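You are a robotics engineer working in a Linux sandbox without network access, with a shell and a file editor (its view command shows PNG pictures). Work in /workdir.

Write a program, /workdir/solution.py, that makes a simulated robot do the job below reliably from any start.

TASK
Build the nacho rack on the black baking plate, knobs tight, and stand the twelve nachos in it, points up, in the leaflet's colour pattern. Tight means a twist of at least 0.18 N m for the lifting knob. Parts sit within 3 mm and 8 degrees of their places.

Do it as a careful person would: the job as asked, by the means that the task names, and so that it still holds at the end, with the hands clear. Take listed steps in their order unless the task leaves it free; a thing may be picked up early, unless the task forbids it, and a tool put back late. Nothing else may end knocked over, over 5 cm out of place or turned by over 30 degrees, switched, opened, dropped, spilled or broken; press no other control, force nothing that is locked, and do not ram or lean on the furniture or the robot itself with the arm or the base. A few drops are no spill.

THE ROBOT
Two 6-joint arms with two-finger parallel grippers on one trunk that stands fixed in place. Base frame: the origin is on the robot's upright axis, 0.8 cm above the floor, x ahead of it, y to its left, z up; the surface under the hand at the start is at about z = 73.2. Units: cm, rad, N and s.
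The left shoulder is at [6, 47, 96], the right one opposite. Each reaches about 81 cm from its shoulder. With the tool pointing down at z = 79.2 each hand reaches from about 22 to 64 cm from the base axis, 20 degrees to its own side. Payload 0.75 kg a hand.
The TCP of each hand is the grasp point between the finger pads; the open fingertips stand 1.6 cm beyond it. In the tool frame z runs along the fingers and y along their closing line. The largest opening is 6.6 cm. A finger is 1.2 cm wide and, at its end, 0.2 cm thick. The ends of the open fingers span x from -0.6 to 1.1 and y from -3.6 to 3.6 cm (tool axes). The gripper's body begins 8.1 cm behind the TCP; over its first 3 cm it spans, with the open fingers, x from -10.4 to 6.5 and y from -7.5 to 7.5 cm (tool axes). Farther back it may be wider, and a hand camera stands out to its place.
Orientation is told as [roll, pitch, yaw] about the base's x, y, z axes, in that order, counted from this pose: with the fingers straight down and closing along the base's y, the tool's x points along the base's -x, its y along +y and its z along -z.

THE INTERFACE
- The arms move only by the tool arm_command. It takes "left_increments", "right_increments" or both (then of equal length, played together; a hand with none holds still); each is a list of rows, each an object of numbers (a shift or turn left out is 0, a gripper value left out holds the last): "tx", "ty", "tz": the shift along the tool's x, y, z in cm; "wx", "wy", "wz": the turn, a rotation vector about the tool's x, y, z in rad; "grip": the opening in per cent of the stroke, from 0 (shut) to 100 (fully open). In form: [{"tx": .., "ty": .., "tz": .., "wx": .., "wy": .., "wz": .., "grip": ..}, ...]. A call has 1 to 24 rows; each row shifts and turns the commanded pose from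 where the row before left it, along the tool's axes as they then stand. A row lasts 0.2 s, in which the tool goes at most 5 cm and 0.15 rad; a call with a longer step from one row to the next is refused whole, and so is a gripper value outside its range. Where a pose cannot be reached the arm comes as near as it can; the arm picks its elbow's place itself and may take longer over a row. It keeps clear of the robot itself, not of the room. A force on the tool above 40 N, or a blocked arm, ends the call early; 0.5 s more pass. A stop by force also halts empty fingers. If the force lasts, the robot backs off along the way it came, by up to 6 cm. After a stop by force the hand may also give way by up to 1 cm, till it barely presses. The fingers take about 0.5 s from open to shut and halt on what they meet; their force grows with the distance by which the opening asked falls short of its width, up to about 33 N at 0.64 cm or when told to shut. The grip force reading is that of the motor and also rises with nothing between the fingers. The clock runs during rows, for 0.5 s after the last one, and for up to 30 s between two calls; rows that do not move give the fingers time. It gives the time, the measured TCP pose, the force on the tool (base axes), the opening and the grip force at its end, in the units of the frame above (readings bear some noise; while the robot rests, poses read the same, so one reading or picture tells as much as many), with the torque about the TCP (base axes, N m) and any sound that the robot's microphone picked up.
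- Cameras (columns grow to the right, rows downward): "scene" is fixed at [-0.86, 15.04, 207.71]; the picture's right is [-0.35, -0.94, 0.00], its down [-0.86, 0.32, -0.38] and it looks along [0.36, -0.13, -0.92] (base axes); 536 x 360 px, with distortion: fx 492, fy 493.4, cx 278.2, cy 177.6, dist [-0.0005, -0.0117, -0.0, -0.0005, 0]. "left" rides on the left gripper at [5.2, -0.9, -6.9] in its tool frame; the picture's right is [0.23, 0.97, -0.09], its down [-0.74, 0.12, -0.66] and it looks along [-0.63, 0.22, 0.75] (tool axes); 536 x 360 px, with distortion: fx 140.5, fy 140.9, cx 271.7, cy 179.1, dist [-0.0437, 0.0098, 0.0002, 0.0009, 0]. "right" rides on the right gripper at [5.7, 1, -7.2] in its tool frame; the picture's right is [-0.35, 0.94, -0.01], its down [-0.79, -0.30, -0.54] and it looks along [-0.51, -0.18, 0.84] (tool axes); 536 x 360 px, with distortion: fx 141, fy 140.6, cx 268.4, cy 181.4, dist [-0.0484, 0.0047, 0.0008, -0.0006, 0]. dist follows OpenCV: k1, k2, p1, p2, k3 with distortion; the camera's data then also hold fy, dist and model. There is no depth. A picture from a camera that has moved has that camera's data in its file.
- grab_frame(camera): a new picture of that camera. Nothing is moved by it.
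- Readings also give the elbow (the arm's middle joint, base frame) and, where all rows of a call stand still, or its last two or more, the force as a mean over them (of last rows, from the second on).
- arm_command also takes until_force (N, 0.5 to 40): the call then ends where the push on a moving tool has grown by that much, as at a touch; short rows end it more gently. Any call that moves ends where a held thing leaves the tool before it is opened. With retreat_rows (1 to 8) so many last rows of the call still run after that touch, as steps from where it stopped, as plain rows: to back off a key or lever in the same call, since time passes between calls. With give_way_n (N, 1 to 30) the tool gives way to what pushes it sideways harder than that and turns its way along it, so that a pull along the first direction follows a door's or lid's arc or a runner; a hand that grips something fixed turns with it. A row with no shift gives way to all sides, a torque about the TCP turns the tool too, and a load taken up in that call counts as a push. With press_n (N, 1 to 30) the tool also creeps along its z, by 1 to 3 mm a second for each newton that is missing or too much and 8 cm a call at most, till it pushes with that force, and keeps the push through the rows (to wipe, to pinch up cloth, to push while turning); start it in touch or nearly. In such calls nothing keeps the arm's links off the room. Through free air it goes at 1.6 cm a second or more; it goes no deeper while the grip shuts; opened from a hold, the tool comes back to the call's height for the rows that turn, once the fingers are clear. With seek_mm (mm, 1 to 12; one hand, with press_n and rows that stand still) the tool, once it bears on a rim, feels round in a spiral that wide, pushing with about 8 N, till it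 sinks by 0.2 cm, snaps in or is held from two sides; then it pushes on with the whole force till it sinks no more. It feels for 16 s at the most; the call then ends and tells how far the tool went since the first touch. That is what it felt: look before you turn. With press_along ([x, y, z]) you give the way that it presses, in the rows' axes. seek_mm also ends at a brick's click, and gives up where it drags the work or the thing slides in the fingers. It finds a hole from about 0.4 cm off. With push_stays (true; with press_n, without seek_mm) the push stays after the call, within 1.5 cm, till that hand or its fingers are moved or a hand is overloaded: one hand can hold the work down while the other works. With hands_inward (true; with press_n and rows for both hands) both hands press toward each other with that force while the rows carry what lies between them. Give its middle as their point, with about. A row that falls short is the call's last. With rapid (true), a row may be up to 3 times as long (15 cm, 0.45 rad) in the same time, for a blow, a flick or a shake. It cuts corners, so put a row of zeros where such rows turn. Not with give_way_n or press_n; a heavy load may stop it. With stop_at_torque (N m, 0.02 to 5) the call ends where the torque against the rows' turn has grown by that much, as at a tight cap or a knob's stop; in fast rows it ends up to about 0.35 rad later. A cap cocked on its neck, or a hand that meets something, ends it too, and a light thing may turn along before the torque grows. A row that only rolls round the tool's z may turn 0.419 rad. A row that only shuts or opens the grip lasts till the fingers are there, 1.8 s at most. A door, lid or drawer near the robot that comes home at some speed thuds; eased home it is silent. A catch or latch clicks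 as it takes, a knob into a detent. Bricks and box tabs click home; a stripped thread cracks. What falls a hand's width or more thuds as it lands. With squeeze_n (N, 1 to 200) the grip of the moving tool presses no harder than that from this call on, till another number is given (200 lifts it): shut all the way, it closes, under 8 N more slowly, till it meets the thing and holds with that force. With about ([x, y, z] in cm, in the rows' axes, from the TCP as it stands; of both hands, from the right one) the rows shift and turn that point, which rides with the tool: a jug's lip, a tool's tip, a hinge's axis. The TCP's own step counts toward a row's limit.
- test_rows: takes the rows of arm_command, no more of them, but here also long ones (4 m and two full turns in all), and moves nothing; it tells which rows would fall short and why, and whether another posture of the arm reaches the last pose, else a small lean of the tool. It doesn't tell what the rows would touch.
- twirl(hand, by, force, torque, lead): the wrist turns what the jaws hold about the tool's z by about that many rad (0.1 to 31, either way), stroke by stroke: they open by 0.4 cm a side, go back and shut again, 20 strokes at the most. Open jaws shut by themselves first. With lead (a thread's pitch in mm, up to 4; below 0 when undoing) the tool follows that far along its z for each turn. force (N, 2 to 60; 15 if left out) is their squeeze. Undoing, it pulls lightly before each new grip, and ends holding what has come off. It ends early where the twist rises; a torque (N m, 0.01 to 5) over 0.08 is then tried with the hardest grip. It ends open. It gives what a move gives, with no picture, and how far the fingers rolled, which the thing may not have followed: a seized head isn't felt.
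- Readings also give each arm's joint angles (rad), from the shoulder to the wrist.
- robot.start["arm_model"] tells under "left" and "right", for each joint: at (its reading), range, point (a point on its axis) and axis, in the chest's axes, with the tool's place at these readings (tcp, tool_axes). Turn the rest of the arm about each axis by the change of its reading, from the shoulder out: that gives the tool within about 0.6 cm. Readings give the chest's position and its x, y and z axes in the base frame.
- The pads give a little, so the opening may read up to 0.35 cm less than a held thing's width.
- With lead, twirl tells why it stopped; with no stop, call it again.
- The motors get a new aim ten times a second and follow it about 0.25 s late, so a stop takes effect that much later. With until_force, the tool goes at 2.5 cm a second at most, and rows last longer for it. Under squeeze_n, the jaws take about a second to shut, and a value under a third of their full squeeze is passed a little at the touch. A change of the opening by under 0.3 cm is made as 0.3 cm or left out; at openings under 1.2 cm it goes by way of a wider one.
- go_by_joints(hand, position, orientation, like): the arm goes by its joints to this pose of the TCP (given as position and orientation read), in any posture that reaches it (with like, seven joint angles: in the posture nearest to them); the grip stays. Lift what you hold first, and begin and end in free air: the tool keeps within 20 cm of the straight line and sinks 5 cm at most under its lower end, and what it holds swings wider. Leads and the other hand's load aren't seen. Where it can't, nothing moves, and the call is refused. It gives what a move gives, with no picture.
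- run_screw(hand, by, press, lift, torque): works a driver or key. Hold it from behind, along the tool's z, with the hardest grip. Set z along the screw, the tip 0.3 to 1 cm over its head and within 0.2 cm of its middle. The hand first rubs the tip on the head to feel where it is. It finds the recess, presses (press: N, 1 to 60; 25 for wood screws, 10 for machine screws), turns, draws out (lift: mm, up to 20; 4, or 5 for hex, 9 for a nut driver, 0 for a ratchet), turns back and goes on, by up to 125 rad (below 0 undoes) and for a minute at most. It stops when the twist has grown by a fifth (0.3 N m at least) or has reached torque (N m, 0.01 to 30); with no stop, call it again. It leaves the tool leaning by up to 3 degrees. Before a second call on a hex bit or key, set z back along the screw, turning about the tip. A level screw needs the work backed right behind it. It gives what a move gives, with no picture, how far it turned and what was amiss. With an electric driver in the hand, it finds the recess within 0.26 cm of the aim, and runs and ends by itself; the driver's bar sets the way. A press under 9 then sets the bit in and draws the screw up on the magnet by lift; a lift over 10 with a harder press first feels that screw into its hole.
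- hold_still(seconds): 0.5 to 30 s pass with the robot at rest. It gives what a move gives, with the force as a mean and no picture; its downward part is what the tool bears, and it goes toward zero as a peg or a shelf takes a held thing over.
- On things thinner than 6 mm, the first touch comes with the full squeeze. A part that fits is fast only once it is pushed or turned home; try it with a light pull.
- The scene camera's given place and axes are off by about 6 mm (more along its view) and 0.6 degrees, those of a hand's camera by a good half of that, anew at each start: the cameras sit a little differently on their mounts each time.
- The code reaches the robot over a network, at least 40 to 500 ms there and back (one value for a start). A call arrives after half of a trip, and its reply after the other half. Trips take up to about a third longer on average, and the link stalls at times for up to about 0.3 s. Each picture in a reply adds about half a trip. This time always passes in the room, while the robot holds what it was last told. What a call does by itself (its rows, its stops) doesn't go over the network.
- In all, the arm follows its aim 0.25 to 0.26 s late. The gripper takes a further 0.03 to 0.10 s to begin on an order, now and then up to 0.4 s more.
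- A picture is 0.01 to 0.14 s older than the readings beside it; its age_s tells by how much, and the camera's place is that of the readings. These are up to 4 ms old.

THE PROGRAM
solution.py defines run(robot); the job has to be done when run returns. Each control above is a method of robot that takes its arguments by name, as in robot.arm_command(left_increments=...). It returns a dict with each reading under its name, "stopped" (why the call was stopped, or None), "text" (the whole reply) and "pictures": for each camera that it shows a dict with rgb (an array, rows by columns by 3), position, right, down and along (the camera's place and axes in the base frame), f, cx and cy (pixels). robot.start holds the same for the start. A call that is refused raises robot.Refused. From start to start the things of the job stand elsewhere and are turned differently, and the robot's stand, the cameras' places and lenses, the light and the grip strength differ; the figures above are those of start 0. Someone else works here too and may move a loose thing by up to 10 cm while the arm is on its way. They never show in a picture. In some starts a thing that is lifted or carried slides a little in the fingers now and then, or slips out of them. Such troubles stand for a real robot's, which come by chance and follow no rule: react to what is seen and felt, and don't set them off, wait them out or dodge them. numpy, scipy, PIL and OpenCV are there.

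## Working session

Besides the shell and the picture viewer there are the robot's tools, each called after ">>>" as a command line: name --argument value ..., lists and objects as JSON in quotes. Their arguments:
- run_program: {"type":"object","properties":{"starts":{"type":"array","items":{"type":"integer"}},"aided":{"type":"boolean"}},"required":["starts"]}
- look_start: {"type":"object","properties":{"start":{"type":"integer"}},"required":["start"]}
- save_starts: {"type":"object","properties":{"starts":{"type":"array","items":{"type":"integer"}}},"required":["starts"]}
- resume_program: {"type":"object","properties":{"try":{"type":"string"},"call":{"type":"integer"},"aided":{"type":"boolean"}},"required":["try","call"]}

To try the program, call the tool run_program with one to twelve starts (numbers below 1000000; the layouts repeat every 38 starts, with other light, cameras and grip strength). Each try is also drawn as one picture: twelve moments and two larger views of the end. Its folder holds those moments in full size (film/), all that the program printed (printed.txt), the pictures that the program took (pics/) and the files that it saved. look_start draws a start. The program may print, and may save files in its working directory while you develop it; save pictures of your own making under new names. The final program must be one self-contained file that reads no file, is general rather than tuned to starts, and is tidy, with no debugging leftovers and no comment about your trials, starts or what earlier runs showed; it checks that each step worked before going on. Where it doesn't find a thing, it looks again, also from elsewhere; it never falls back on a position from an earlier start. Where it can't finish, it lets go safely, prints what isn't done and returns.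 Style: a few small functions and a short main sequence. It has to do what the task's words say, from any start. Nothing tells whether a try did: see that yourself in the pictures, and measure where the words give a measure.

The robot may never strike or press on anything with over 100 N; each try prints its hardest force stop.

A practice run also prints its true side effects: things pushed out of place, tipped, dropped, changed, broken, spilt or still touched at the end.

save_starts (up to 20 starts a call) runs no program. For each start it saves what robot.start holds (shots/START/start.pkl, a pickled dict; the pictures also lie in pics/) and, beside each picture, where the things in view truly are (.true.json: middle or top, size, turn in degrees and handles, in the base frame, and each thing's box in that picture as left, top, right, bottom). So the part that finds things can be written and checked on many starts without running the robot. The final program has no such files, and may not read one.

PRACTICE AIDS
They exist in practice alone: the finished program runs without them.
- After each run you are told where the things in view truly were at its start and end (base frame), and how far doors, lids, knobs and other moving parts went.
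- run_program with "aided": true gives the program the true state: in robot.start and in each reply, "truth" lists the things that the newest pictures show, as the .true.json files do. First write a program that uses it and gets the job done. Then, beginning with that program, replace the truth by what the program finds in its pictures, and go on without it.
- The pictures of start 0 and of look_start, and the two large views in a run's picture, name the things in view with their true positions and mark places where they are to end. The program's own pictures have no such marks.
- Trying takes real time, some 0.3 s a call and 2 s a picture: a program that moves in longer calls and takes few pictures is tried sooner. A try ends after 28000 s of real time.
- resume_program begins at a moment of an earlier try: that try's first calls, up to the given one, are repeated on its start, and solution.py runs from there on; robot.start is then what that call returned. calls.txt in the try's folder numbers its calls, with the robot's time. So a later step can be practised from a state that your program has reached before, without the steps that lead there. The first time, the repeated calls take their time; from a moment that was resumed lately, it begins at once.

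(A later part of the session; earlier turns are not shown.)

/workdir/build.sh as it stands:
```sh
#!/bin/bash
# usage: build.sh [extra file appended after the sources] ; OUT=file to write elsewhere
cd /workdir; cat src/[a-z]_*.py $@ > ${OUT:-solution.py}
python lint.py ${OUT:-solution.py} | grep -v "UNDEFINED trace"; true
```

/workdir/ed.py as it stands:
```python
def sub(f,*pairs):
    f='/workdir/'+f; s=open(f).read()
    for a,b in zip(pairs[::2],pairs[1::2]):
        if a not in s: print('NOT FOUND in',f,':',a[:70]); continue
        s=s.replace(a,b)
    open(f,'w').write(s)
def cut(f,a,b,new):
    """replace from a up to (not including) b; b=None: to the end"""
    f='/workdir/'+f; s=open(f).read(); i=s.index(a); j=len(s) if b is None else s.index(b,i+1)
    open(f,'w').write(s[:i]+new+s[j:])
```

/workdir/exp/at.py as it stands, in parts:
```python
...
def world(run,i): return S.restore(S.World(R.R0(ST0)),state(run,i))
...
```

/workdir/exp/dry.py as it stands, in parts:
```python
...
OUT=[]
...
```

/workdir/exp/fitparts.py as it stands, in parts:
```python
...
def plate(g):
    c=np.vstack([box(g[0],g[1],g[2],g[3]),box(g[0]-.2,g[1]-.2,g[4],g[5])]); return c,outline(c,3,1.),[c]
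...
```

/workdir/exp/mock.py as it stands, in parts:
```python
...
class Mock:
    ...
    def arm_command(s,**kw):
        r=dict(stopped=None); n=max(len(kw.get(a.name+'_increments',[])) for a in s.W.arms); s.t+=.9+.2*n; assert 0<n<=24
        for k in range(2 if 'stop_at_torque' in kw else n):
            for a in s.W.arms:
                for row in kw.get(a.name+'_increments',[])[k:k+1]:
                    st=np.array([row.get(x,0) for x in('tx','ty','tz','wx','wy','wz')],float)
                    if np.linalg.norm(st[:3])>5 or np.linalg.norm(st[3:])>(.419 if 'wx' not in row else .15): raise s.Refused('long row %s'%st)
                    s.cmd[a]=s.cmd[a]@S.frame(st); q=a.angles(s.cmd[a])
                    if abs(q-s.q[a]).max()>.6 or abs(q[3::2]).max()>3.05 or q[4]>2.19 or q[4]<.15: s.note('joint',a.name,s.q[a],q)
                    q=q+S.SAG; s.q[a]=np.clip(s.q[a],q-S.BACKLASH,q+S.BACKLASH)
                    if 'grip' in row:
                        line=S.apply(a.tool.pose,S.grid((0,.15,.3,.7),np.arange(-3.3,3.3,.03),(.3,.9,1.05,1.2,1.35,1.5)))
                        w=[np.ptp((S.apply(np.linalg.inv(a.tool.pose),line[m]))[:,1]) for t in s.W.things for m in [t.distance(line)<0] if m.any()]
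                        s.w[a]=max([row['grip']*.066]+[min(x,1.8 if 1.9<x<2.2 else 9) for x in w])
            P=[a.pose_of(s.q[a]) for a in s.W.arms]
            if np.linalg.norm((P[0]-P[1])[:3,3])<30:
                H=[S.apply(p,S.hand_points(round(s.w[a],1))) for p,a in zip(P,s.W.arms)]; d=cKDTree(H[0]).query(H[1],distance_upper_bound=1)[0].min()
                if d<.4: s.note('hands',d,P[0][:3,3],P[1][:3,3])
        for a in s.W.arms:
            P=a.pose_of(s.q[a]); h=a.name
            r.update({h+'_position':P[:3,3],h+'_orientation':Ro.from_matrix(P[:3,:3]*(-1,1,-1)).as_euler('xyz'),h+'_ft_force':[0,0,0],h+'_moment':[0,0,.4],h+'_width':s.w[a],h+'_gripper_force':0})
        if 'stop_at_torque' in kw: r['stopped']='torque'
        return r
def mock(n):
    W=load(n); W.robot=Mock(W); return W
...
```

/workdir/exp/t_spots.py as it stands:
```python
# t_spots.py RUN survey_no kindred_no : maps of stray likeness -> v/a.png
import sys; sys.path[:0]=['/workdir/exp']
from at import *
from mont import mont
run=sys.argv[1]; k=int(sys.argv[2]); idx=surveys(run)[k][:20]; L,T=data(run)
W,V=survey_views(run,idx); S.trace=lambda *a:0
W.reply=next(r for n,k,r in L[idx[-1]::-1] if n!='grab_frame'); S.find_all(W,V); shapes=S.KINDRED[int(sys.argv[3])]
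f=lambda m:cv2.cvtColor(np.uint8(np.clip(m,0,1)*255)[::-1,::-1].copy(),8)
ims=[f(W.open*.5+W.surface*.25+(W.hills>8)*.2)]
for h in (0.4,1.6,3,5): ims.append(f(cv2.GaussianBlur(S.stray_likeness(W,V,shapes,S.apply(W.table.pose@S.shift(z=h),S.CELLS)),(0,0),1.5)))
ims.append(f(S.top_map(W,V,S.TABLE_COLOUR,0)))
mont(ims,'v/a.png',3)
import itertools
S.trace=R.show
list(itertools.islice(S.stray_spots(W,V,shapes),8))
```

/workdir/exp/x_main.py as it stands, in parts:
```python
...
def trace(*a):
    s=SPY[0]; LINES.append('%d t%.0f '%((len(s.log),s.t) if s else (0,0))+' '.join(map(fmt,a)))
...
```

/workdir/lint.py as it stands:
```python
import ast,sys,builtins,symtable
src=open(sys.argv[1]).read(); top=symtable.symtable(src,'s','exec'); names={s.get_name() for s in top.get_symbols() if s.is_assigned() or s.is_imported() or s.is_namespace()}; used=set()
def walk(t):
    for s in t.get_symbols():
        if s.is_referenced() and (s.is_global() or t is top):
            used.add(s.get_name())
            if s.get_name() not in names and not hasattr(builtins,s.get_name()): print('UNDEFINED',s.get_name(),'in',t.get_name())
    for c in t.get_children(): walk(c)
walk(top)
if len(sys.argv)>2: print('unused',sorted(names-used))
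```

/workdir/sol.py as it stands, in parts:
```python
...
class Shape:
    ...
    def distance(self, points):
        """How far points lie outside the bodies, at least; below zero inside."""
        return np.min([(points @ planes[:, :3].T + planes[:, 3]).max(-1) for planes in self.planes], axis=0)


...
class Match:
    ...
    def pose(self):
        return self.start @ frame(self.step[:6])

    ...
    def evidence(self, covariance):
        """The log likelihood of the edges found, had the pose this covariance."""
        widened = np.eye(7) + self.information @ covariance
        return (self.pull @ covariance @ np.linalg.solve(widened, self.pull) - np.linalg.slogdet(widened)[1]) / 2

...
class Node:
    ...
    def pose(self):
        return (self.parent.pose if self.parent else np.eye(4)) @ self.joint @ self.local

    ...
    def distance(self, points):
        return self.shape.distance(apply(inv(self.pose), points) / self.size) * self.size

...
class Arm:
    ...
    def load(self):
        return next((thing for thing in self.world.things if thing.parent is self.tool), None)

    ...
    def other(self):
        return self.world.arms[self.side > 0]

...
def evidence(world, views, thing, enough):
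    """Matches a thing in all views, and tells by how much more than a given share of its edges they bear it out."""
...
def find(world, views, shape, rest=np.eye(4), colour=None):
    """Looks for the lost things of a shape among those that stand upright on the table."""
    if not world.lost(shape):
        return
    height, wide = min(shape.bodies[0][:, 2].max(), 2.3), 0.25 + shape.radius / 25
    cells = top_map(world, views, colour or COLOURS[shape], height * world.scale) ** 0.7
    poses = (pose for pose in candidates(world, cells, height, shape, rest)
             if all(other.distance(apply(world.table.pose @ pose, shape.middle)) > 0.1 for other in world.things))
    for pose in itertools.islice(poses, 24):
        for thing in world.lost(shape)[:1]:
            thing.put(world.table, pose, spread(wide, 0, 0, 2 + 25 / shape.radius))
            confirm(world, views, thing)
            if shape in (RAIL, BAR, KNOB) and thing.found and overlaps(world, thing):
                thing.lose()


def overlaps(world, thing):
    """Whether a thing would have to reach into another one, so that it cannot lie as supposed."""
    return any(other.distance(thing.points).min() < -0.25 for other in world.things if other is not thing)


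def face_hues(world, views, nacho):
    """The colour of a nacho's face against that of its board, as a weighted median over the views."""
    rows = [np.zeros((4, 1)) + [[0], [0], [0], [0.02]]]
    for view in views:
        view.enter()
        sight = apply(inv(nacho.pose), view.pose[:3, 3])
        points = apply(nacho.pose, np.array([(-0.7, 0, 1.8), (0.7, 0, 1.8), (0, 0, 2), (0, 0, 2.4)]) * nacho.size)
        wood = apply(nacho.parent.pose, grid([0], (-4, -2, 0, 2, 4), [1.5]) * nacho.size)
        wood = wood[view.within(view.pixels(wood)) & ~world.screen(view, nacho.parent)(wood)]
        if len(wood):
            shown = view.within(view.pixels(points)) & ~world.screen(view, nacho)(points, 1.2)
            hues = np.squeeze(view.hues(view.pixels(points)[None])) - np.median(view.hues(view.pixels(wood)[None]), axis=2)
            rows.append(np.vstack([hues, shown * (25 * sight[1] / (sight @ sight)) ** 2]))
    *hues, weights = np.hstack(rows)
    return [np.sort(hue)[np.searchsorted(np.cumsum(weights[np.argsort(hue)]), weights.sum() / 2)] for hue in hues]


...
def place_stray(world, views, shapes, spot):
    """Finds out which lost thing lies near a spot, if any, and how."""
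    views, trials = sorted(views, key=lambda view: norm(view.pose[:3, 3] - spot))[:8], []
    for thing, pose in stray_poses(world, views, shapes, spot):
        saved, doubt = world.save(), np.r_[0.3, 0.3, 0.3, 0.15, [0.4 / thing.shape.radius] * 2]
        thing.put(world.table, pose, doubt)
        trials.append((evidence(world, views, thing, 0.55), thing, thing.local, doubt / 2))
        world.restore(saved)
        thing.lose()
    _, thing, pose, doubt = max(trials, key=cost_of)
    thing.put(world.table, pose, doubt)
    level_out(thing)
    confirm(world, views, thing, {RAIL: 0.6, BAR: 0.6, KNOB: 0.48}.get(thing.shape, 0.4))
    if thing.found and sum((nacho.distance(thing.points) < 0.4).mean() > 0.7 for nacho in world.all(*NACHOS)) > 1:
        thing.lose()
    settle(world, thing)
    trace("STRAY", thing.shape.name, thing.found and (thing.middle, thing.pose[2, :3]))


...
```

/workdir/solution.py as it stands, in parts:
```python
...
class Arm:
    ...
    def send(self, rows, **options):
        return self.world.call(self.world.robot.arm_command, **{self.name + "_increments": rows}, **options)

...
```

```bash
cd /workdir && python - <<'E'
from ed import sub,cut
cut('src/g_find.py','def overlaps','def face_hues','''def burial(world, thing):
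    """How deep a thing would have to reach into the table or into another thing, to lie as supposed."""
    points = thing.points
    return max(world.level - points[:, 2].min(), 0, *(-other.distance(points).min() for other in world.things if other is not thing))


''')
sub('src/g_find.py','overlaps(world, thing):','burial(world, thing) > 0.25:')
sub('src/h_survey.py','''        trials.append((evidence(world, views, thing, 0.55), thing, thing.local, doubt / 2))''','''        trials.append((evidence(world, views, thing, 0.55) - 100 * (burial(world, thing) > 0.7), thing, thing.local, doubt / 2))''')
E
OUT=sol.py ./build.sh; (for k in 1 3; do python exp/t_stray.py 037_start34 $k | tail -2; done > /tmp/o1; python exp/t_stray.py 037_start34 0 | tail -2 >> /tmp/o1 &  python exp/t_stray.py 037_start33 4 | tail -5 > /tmp/o2; wait; cat /tmp/o1 /tmp/o2); cat exp/dry.py; cat src/k_slide.py
```

```text
STRAY knob (array([41.52, 11.62, 77.09]), array([ 0.26, -0.02,  0.97]))
lost [] 9s
STRAY knob (array([41.43, 11.53, 77.08]), array([ 0.08, -0.2 ,  0.98]))
lost [] 8s
STRAY green nacho (array([ 48.88, -20.97,  77.05]), array([-0.,  0.,  1.]))
lost [] 13s
SPOT bar [ 37.2  -28.8   75.74] 0.85
STRAY bar (array([ 35.16, -27.29,  75.39]), array([ 0.13, -0.04, -0.99]))
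SPOT red nacho [ 34.8  -18.6   74.53] 0.72
STRAY knob (array([ 34.77, -18.42,  75.58]), array([ 0.05,  0.08, -1.  ]))
lost [] 25s
# dry run of the planner on stored layouts
import sys; sys.path[:0]=['/workdir/exp']
from replay import *
SHN={s.name:s for s in S.COLOURS}
def load(n):
    L=pickle.load(open(f'lay/{n}.pkl','rb')); W=S.World(R0(pickle.load(open('shots/0/start.pkl','rb')))); W.scale=L['scale']; W.table.local[2,3]=L['table']; W.surface,W.hills=[m if m.shape==S.CELLS.shape[:2] else np.pad(m,((0,0),(7,S.CELLS.shape[1]-7-m.shape[1])),'edge') for m in(L['surface'],L['hills'])]; W.open=W.surface
    for name,pose,par in L['things']:
        p=min(W.all(S.BOARD),key=lambda b:np.linalg.norm(b.middle-pose[:3,3])) if par else W.table
        x=W.lost(SHN[name])[0]; x.fit(p,np.linalg.inv(p.pose)@pose); x.fitted=bool(par)
    return W
OUT=[]
def carry(W,way):
    c,thing,arm,g,pl=way; thing.put(pl.parent,pl.seat,np.zeros(6)); thing.fitted=pl.depth>0
    OUT.append('%s%s%d%s'%(thing.shape.name[:2] if thing.shape not in S.NACHOS else thing.shape.name[0],arm.name[0].upper(),round(-np.degrees(np.arcsin(g[2,0]))),'/%d>t'%np.degrees(np.arcsin(g[2,1])) if abs(g[2,1])>.01 else '' if pl.parent.shape is S.PLATE else '>b' if pl.parent.shape else '>t'))
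class Done(Exception): pass
def stop(*a,**k): raise Done
def wrap(f):
    def g(W,thing,goal):
        try: f(W,thing,goal)
        except Done: pass
        OUT.append('%s(%.0f,%.0f,%.0f)'%(thing.shape.name.upper(),*(goal-thing.pose)[:2,3],np.degrees(S.yaw_of(goal@np.linalg.inv(thing.pose))))); thing.put(W.table,np.linalg.inv(W.table.pose)@goal,np.zeros(6)); IM[-1].append(topview(W,1))
    return g
S.carry=carry; S.Arm.grip=stop; S.make_way=lambda *a:None; S.draw_plate=wrap(S.draw_plate); S.slide=wrap(S.slide); S.trace=lambda *a:None; IM=[]
for n in map(int,sys.argv[1:]):
    W=load(n); OUT.clear(); t0=time.time(); IM.append([topview(W,1,str(n))])
    try: S.build(W); S.tidy(W)
    except S.Trouble as e: OUT.append('TROUBLE '+str(e))
    IM[-1].append(topview(W,1)); print(n,'%.0fs'%(time.time()-t0),len(OUT),' '.join(OUT),flush=True)
mont([im for r in IM for im in (r[0],r[1],r[max(len(r)-2,2) if len(r)>2 else 1])],'v/a.png',6,.7)
# ---------------------------------------------------------------- bringing the plate and the boards within reach

def between(start, end, count):
    """Poses on the way between two that differ by a shift and a turn about the upright."""
    way, angle = end[:3, 3] - start[:3, 3], yaw_of(end @ inv(start))
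    return [shift(*(start[:3, 3] + share * way)) @ turn(z=share * angle) @ shift(*-start[:3, 3]) @ start
            for share in np.linspace(0, 1, count + 1)[1:]]


def swept(thing, goal, margin):
    """The cells that a thing passes over as it slides to a goal."""
    corners = thing.shape.bodies[0] * thing.size
    corners = corners + np.sign(corners) * (margin, margin, 0)
    cells = np.transpose(cells_of(np.vstack([apply(pose, corners) for pose in [thing.pose] + between(thing.pose, goal, 2)])))
    return cv2.fillConvexPoly(np.zeros(CELLS.shape[:2], np.uint8), cv2.convexHull(np.int32(cells[:, ::-1])), 1) > 0


def wrist_gaps(world, poses, lean):
    """For each arm and each of some upright poses: how far out the wrist is when the hand leans in their plane."""
    wrists = np.array(poses) @ [(WRIST * np.sin(lean), -WRIST * np.sin(lean)), (0, 0), (22, 22), (1, 1)]
    return np.array([norm(wrists[:, :3] - arm.shoulder[:, None], axis=1).min(1) for arm in world.arms])


def berths(world, thing, unreach, movable=()):
    """Poses to slide a thing to, best first: within reach, on the table, and with little in the way."""
    room = cv2.distanceTransform(np.uint8(relief(world, [thing, *thing.parts, *movable]) < world.level + 0.1), cv2.DIST_L2, 3) * CELL
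    inland = cv2.distanceTransform(world.surface, cv2.DIST_L2, 3) * CELL
    border, start, found = thing.shape.skins[0][::2] * thing.size, thing.pose, []
    loose = [(0.7, cells_of(other.points[::9])) for other in movable]
    loose += [(20, cells_of(nacho.points)) for nacho in world.all(*NACHOS) if nacho.parent is world.table]
    goals = [(shift(x, y) @ start @ turn(z=yaw * DEG), np.hypot(x, y) / 12 + abs(yaw) / 25)
             for x, y, yaw in grid(np.arange(-24, 7, 1.5), range(-16, 17, 2), range(-30, 31, 15))]
    for cost, goal in sorted(((cost + unreach(goal), goal) for goal, cost in goals), key=cost_of)[:500]:
        squeeze = [(1 - room[cells_of(apply(pose, border))]).clip(0) ** 2 for pose in between(start, goal, 6)]
        lane = swept(thing, goal, 1.2)
        cost += 0.15 * np.sum(squeeze) + 0.3 * (inland[cells_of(apply(goal, border))] < 0.5).sum()
        found.append((cost + sum(price * lane[cells].any() for price, cells in loose), goal))
    return [goal for _, goal in sorted(found, key=cost_of)]


def best_handle(arm, thing, goal, handles, heights, width):
    """Of pairs of a cost and a pose on a thing, the one that is easiest for an arm all the way to a goal."""
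    best = np.inf, None
    for cost, handle in handles:
        rolls = []
        for pose in (thing.pose, goal):
            if cost < best[0]:
                cost += strain(arm, pose @ handle, heights, width)
                rolls.append(arm.angles(pose @ handle)[5])
        if cost < best[0] and np.ptp(rolls) < 2:
            best = cost, handle
    return best


def clear_lane(world, thing, goal):
    """Lays aside the small parts that a sliding thing would meet."""
    lane = swept(thing, goal, 1.2)
    for other in world.all(KNOB, BAR, RAIL):
        if other.parent is world.table and lane[cells_of(other.points)].any():
            lay_aside(world, other, lane)


def plate_handles(world, goal, width):
    """For each arm a pose on a post or knob, one at each end of the plate."""
    plate, choices = world.plate, []
    heights = relief(world, [plate] + [part for part in plate.parts if part.shape is KNOB])
    for arm, x in itertools.product(world.arms, (-END, END)):
        stacked = sum(part.shape in (BAR, KNOB) and part.local[0, 3] * x > 0 for part in plate.parts)
        for y in [0] if stacked else (ROWS[0], 0, ROWS[3]):
            spot = np.multiply((x, y, 2.0 + 1.3 * stacked), plate.size)
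            handles = [((pitch / 40) ** 2 + abs(y) / 10, grasp_at(*spot, yaw * arm.side - yaw_of(plate.pose) / DEG, pitch))
                       for pitch, yaw in grid((0, 20, 30, 40, 50), range(-90, -19, 15))]
            cost, handle = best_handle(arm, plate, goal, handles, heights, width)
            choices.append((cost - 0.1 * arm.side * apply(plate.pose, spot)[1], arm, x, handle))
    pairs = [(a[0] + b[0], {a[1]: a[3], b[1]: b[3]}) for a, b in itertools.combinations(choices, 2)
             if a[1] is not b[1] and a[2] != b[2]]
    cost, handles = min(pairs, key=cost_of)
    if cost == np.inf:
        raise Trouble("the plate is out of reach")
    return handles


def draw_plate(world, plate, goal):
    """Takes the plate with both hands and draws it over the table."""
    width = 4.2 if any(part.shape is KNOB for part in plate.parts) else 2.0
    handles = plate_handles(world, goal, width)
    for arm, handle in handles.items():
        arm.grip(width)
        reach_for(arm, plate, handle)
    for arm in handles:
        arm.grip(0, squeeze_n=200)
        trace("post", arm.width)
        if arm.width < 0.2:
            raise Trouble(f"the {arm.name} hand has missed the plate's post")
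    way = between(plate.pose, goal, 2)
    attempt(world, lambda _: world.drive({arm: arm.route([pose @ handle for pose in way], 0.7) for arm, handle in handles.items()}))
    trace("drawn", [(arm.force, step_of(inv(goal) @ arm.tool.pose @ inv(handle))) for arm, handle in handles.items()])
    lay_on_table(plate, np.average([arm.tool.pose @ inv(handle) for arm, handle in handles.items()], axis=0,
                                   weights=[arm.width + 0.01 for arm in handles]), 0.5)
    world.drive({arm: arm.route([arm.tool.pose], 1) for arm in handles})
    for arm in handles:
        arm.grip(width + 0.5)
    world.drive({arm: arm.route([shift(z=9) @ arm.tool.pose], 2) for arm in handles})
    for arm in handles:
        arm.grip(6.6)
        check_present(arm, plate)


def fetch_plate(world):
    """Brings the plate to where the hands reach its studs and all its slots, and one slot both."""
    plate = world.plate
    slots = np.array([place.seat for _, place in nacho_places(world)])
    studs = np.array([scaled(shift(x, 0, STUD_TOP), plate.size) for x in (-END, END)])

    def unreach(pose):
        gaps = wrist_gaps(world, pose @ slots, 30 * DEG)
        too_far, too_near = (gaps.min(0) - 56).clip(0).sum(), (28 - (pose @ slots)[:, 0, 3]).clip(0).sum()
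        barred = (np.r_[gaps.max(0).min(), wrist_gaps(world, pose @ studs, 0).min(0)] - 57).clip(0).sum()
        return 0.25 * (gaps - 58).clip(0, 1.5).sum() + 2 * (too_far + too_near) + 3 * barred

    for _ in range(5):
        goal = berths(world, plate, unreach, [thing for thing in world.all(RAIL, BAR, KNOB) if thing.parent is world.table])[0]
        trace("PLATE", plate.pose[:3, 3], goal[:3, 3], yaw_of(goal) / DEG, unreach(plate.pose), unreach(goal))
        if unreach(plate.pose) < unreach(goal) + (5 if plate.parts else 2.5):
            return
        clear_lane(world, plate, goal)
        draw_plate(world, plate, goal)


def slide(world, thing, goal):
    """Presses the corners of both fingertips on a flat thing and slides it over the table."""
    here, there, top = relief(world), relief(world, [thing, *thing.parts]), 2 * thing.shape.middle[2] * thing.size
    hand, tips = hand_points(4.6), grid([0.8], (-2.3, 2.3), [2])
    handles = [((pitch / 30) ** 2 + np.hypot(x, y) / 2, downward(x, y, top + 0.2, yaw, pitch) @ shift(-0.8, 0, -1.53))
               for x, y, yaw, pitch in grid((-3, 0, 3), (-2, 0, 2), range(0, 360, 30), (15, 30))]
    handles = sorted(((cost, handle) for cost, handle in handles if clearance(here, apply(thing.pose @ handle, hand)) > 0
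                      and thing.distance(apply(thing.pose @ handle, tips)).max() < 0), key=cost_of)
    (cost, handle), arm = min(((best_handle(arm, thing, goal, handles, there, 4.6), arm) for arm in world.arms),
                              key=lambda choice: choice[0][0])
    if cost == np.inf:
        raise Trouble(f"a {thing.shape.name} is out of reach")
    trace("SLIDE", thing.pose[:3, 3], goal[:3, 3], yaw_of(goal @ inv(thing.pose)) / DEG, cost, handle[:3])
    make_way(world, arm)
    arm.grip(4.6)
    reach_for(arm, thing, handle)
    press = dict(press_n=5, press_along=(-arm.tool.pose[2, :3]).tolist())
    lead = shift(*(goal - thing.pose)[:2, 3] * 1.3 / max(1, norm((goal - thing.pose)[:2, 3])))
    way = arm.route([pose @ handle for pose in between(thing.pose, lead @ goal, 2)], 0.9)
    world.drive({arm: [arm.command] * 4 + way}, **press)
    trace("slid", arm.force, step_of(inv(goal) @ arm.tool.pose @ inv(handle)))
    lay_on_table(thing, arm.tool.pose @ inv(handle), 1)
    arm.move(shift(z=9) @ arm.tool.pose, pace=1.5)
    check_present(arm, thing)
    trace("slid to", step_of(inv(goal) @ thing.pose))


def fetch_strip(world, strip):
    """Slides a rail or bar to where it can be gripped, mostly lengthwise so that it does not roll."""
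    def unreach(pose):
        along, across = abs(inv(strip.pose) @ pose)[:2, 3]
        return max(25 - pose[0, 3], 0) + max(wrist_gaps(world, [pose], 0).min() - 57, 0) + max(across - 0.6 * along, 0)

    slide(world, strip, berths(world, strip, unreach)[0])


def fetch_board(world, board):
    """Slides a board nearer if any of its nachos is out of reach."""
    slots = np.array([nacho.local for nacho in board.parts])

    def unreach(pose):
        return ((wrist_gaps(world, pose @ slots, 25 * DEG).min(0) - 57.5).clip(0) ** 2).sum()

    if len(slots) and wrist_gaps(world, board.pose @ slots, 25 * DEG).min(0).max() > 58.7:
        goal = berths(world, board, unreach)[0]
        if unreach(goal) < unreach(board.pose) - 0.5:
            world.homes.setdefault(board, board.pose)
            slide(world, board, goal)


def strayed_boards(world):
    """The boards that are still away from where they stood, the last moved first."""
    return [board for board, home in list(world.homes.items())[::-1] if board.found
            and (norm((board.pose - home)[:2, 3]) > 3 or abs(np.sin(yaw_of(board.pose @ inv(home)))) > 0.33)]
```

```bash
cd /workdir && sed -n 1,30p src/a_geometry.py && cat > final.sh <<'E'
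#!/bin/bash
# builds the final, trace-free solution.py (OUT=... to write elsewhere)
cd /workdir; cat src/[a-z]_*.py | grep -v '^ *trace(' | sed 's/reply = arm.send(/arm.send(/' > ${OUT:-solution.py}
python lint.py ${OUT:-solution.py}; grep -n "trace" ${OUT:-solution.py}; wc -l ${OUT:-solution.py}
E
chmod +x final.sh; OUT=/tmp/final.py ./final.sh
(timeout 500 python exp/mock.py 14 > /tmp/m1.txt 2>&1 & timeout 500 python exp/mock.py 9 > /tmp/m2.txt 2>&1; wait; cat /tmp/m1.txt /tmp/m2.txt); ./build.sh exp/x_main.py
```

```text
"""Builds the nacho rack on the baking plate and loads it as the leaflet shows.

Edge models of the parts are matched in every picture. One Kalman filter holds the poses of
the parts together with the errors of the arms and cameras, so looking also calibrates.
Lengths are in cm, angles in rad, and poses are 4 x 4 matrices in the base frame.
"""
import collections
import functools
import itertools
import operator

import cv2
import numpy as np
from numpy.linalg import inv, norm
from scipy.optimize import linear_sum_assignment
from scipy.spatial import ConvexHull, cKDTree
from scipy.spatial.transform import Rotation

DEG = np.pi / 180


class Trouble(Exception):
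    """A step did not work."""


# ---------------------------------------------------------------- poses

def shift(x=0.0, y=0.0, z=0.0):
    pose = np.eye(4)
    pose[:3, 3] = x, y, z
2166 /tmp/final.py
Trouble: the knob does not go into its place
14 False sim 426 cpu 9
Trouble: the knob does not go into its place
9 False sim 359 cpu 8
```

```bash
cd /workdir && python - <<'E'
from ed import sub
sub('exp/mock.py',"h+'_ft_force':[0,0,0]","h+'_ft_force':[0,0,9*bool(a.load and a.load.shape is S.KNOB and s.W.plate.distance(a.load.pose[:3,3]+(0,0,.6))<0)]")
E
(timeout 500 python exp/mock.py 14 > /tmp/m1.txt 2>&1 & timeout 500 python exp/mock.py 9 > /tmp/m2.txt 2>&1; wait; cat /tmp/m1.txt /tmp/m2.txt); ./build.sh exp/x_main.py
```

```text
14 True sim 963 cpu 17
Trouble: the knob does not go into its place
9 False sim 358 cpu 8
```

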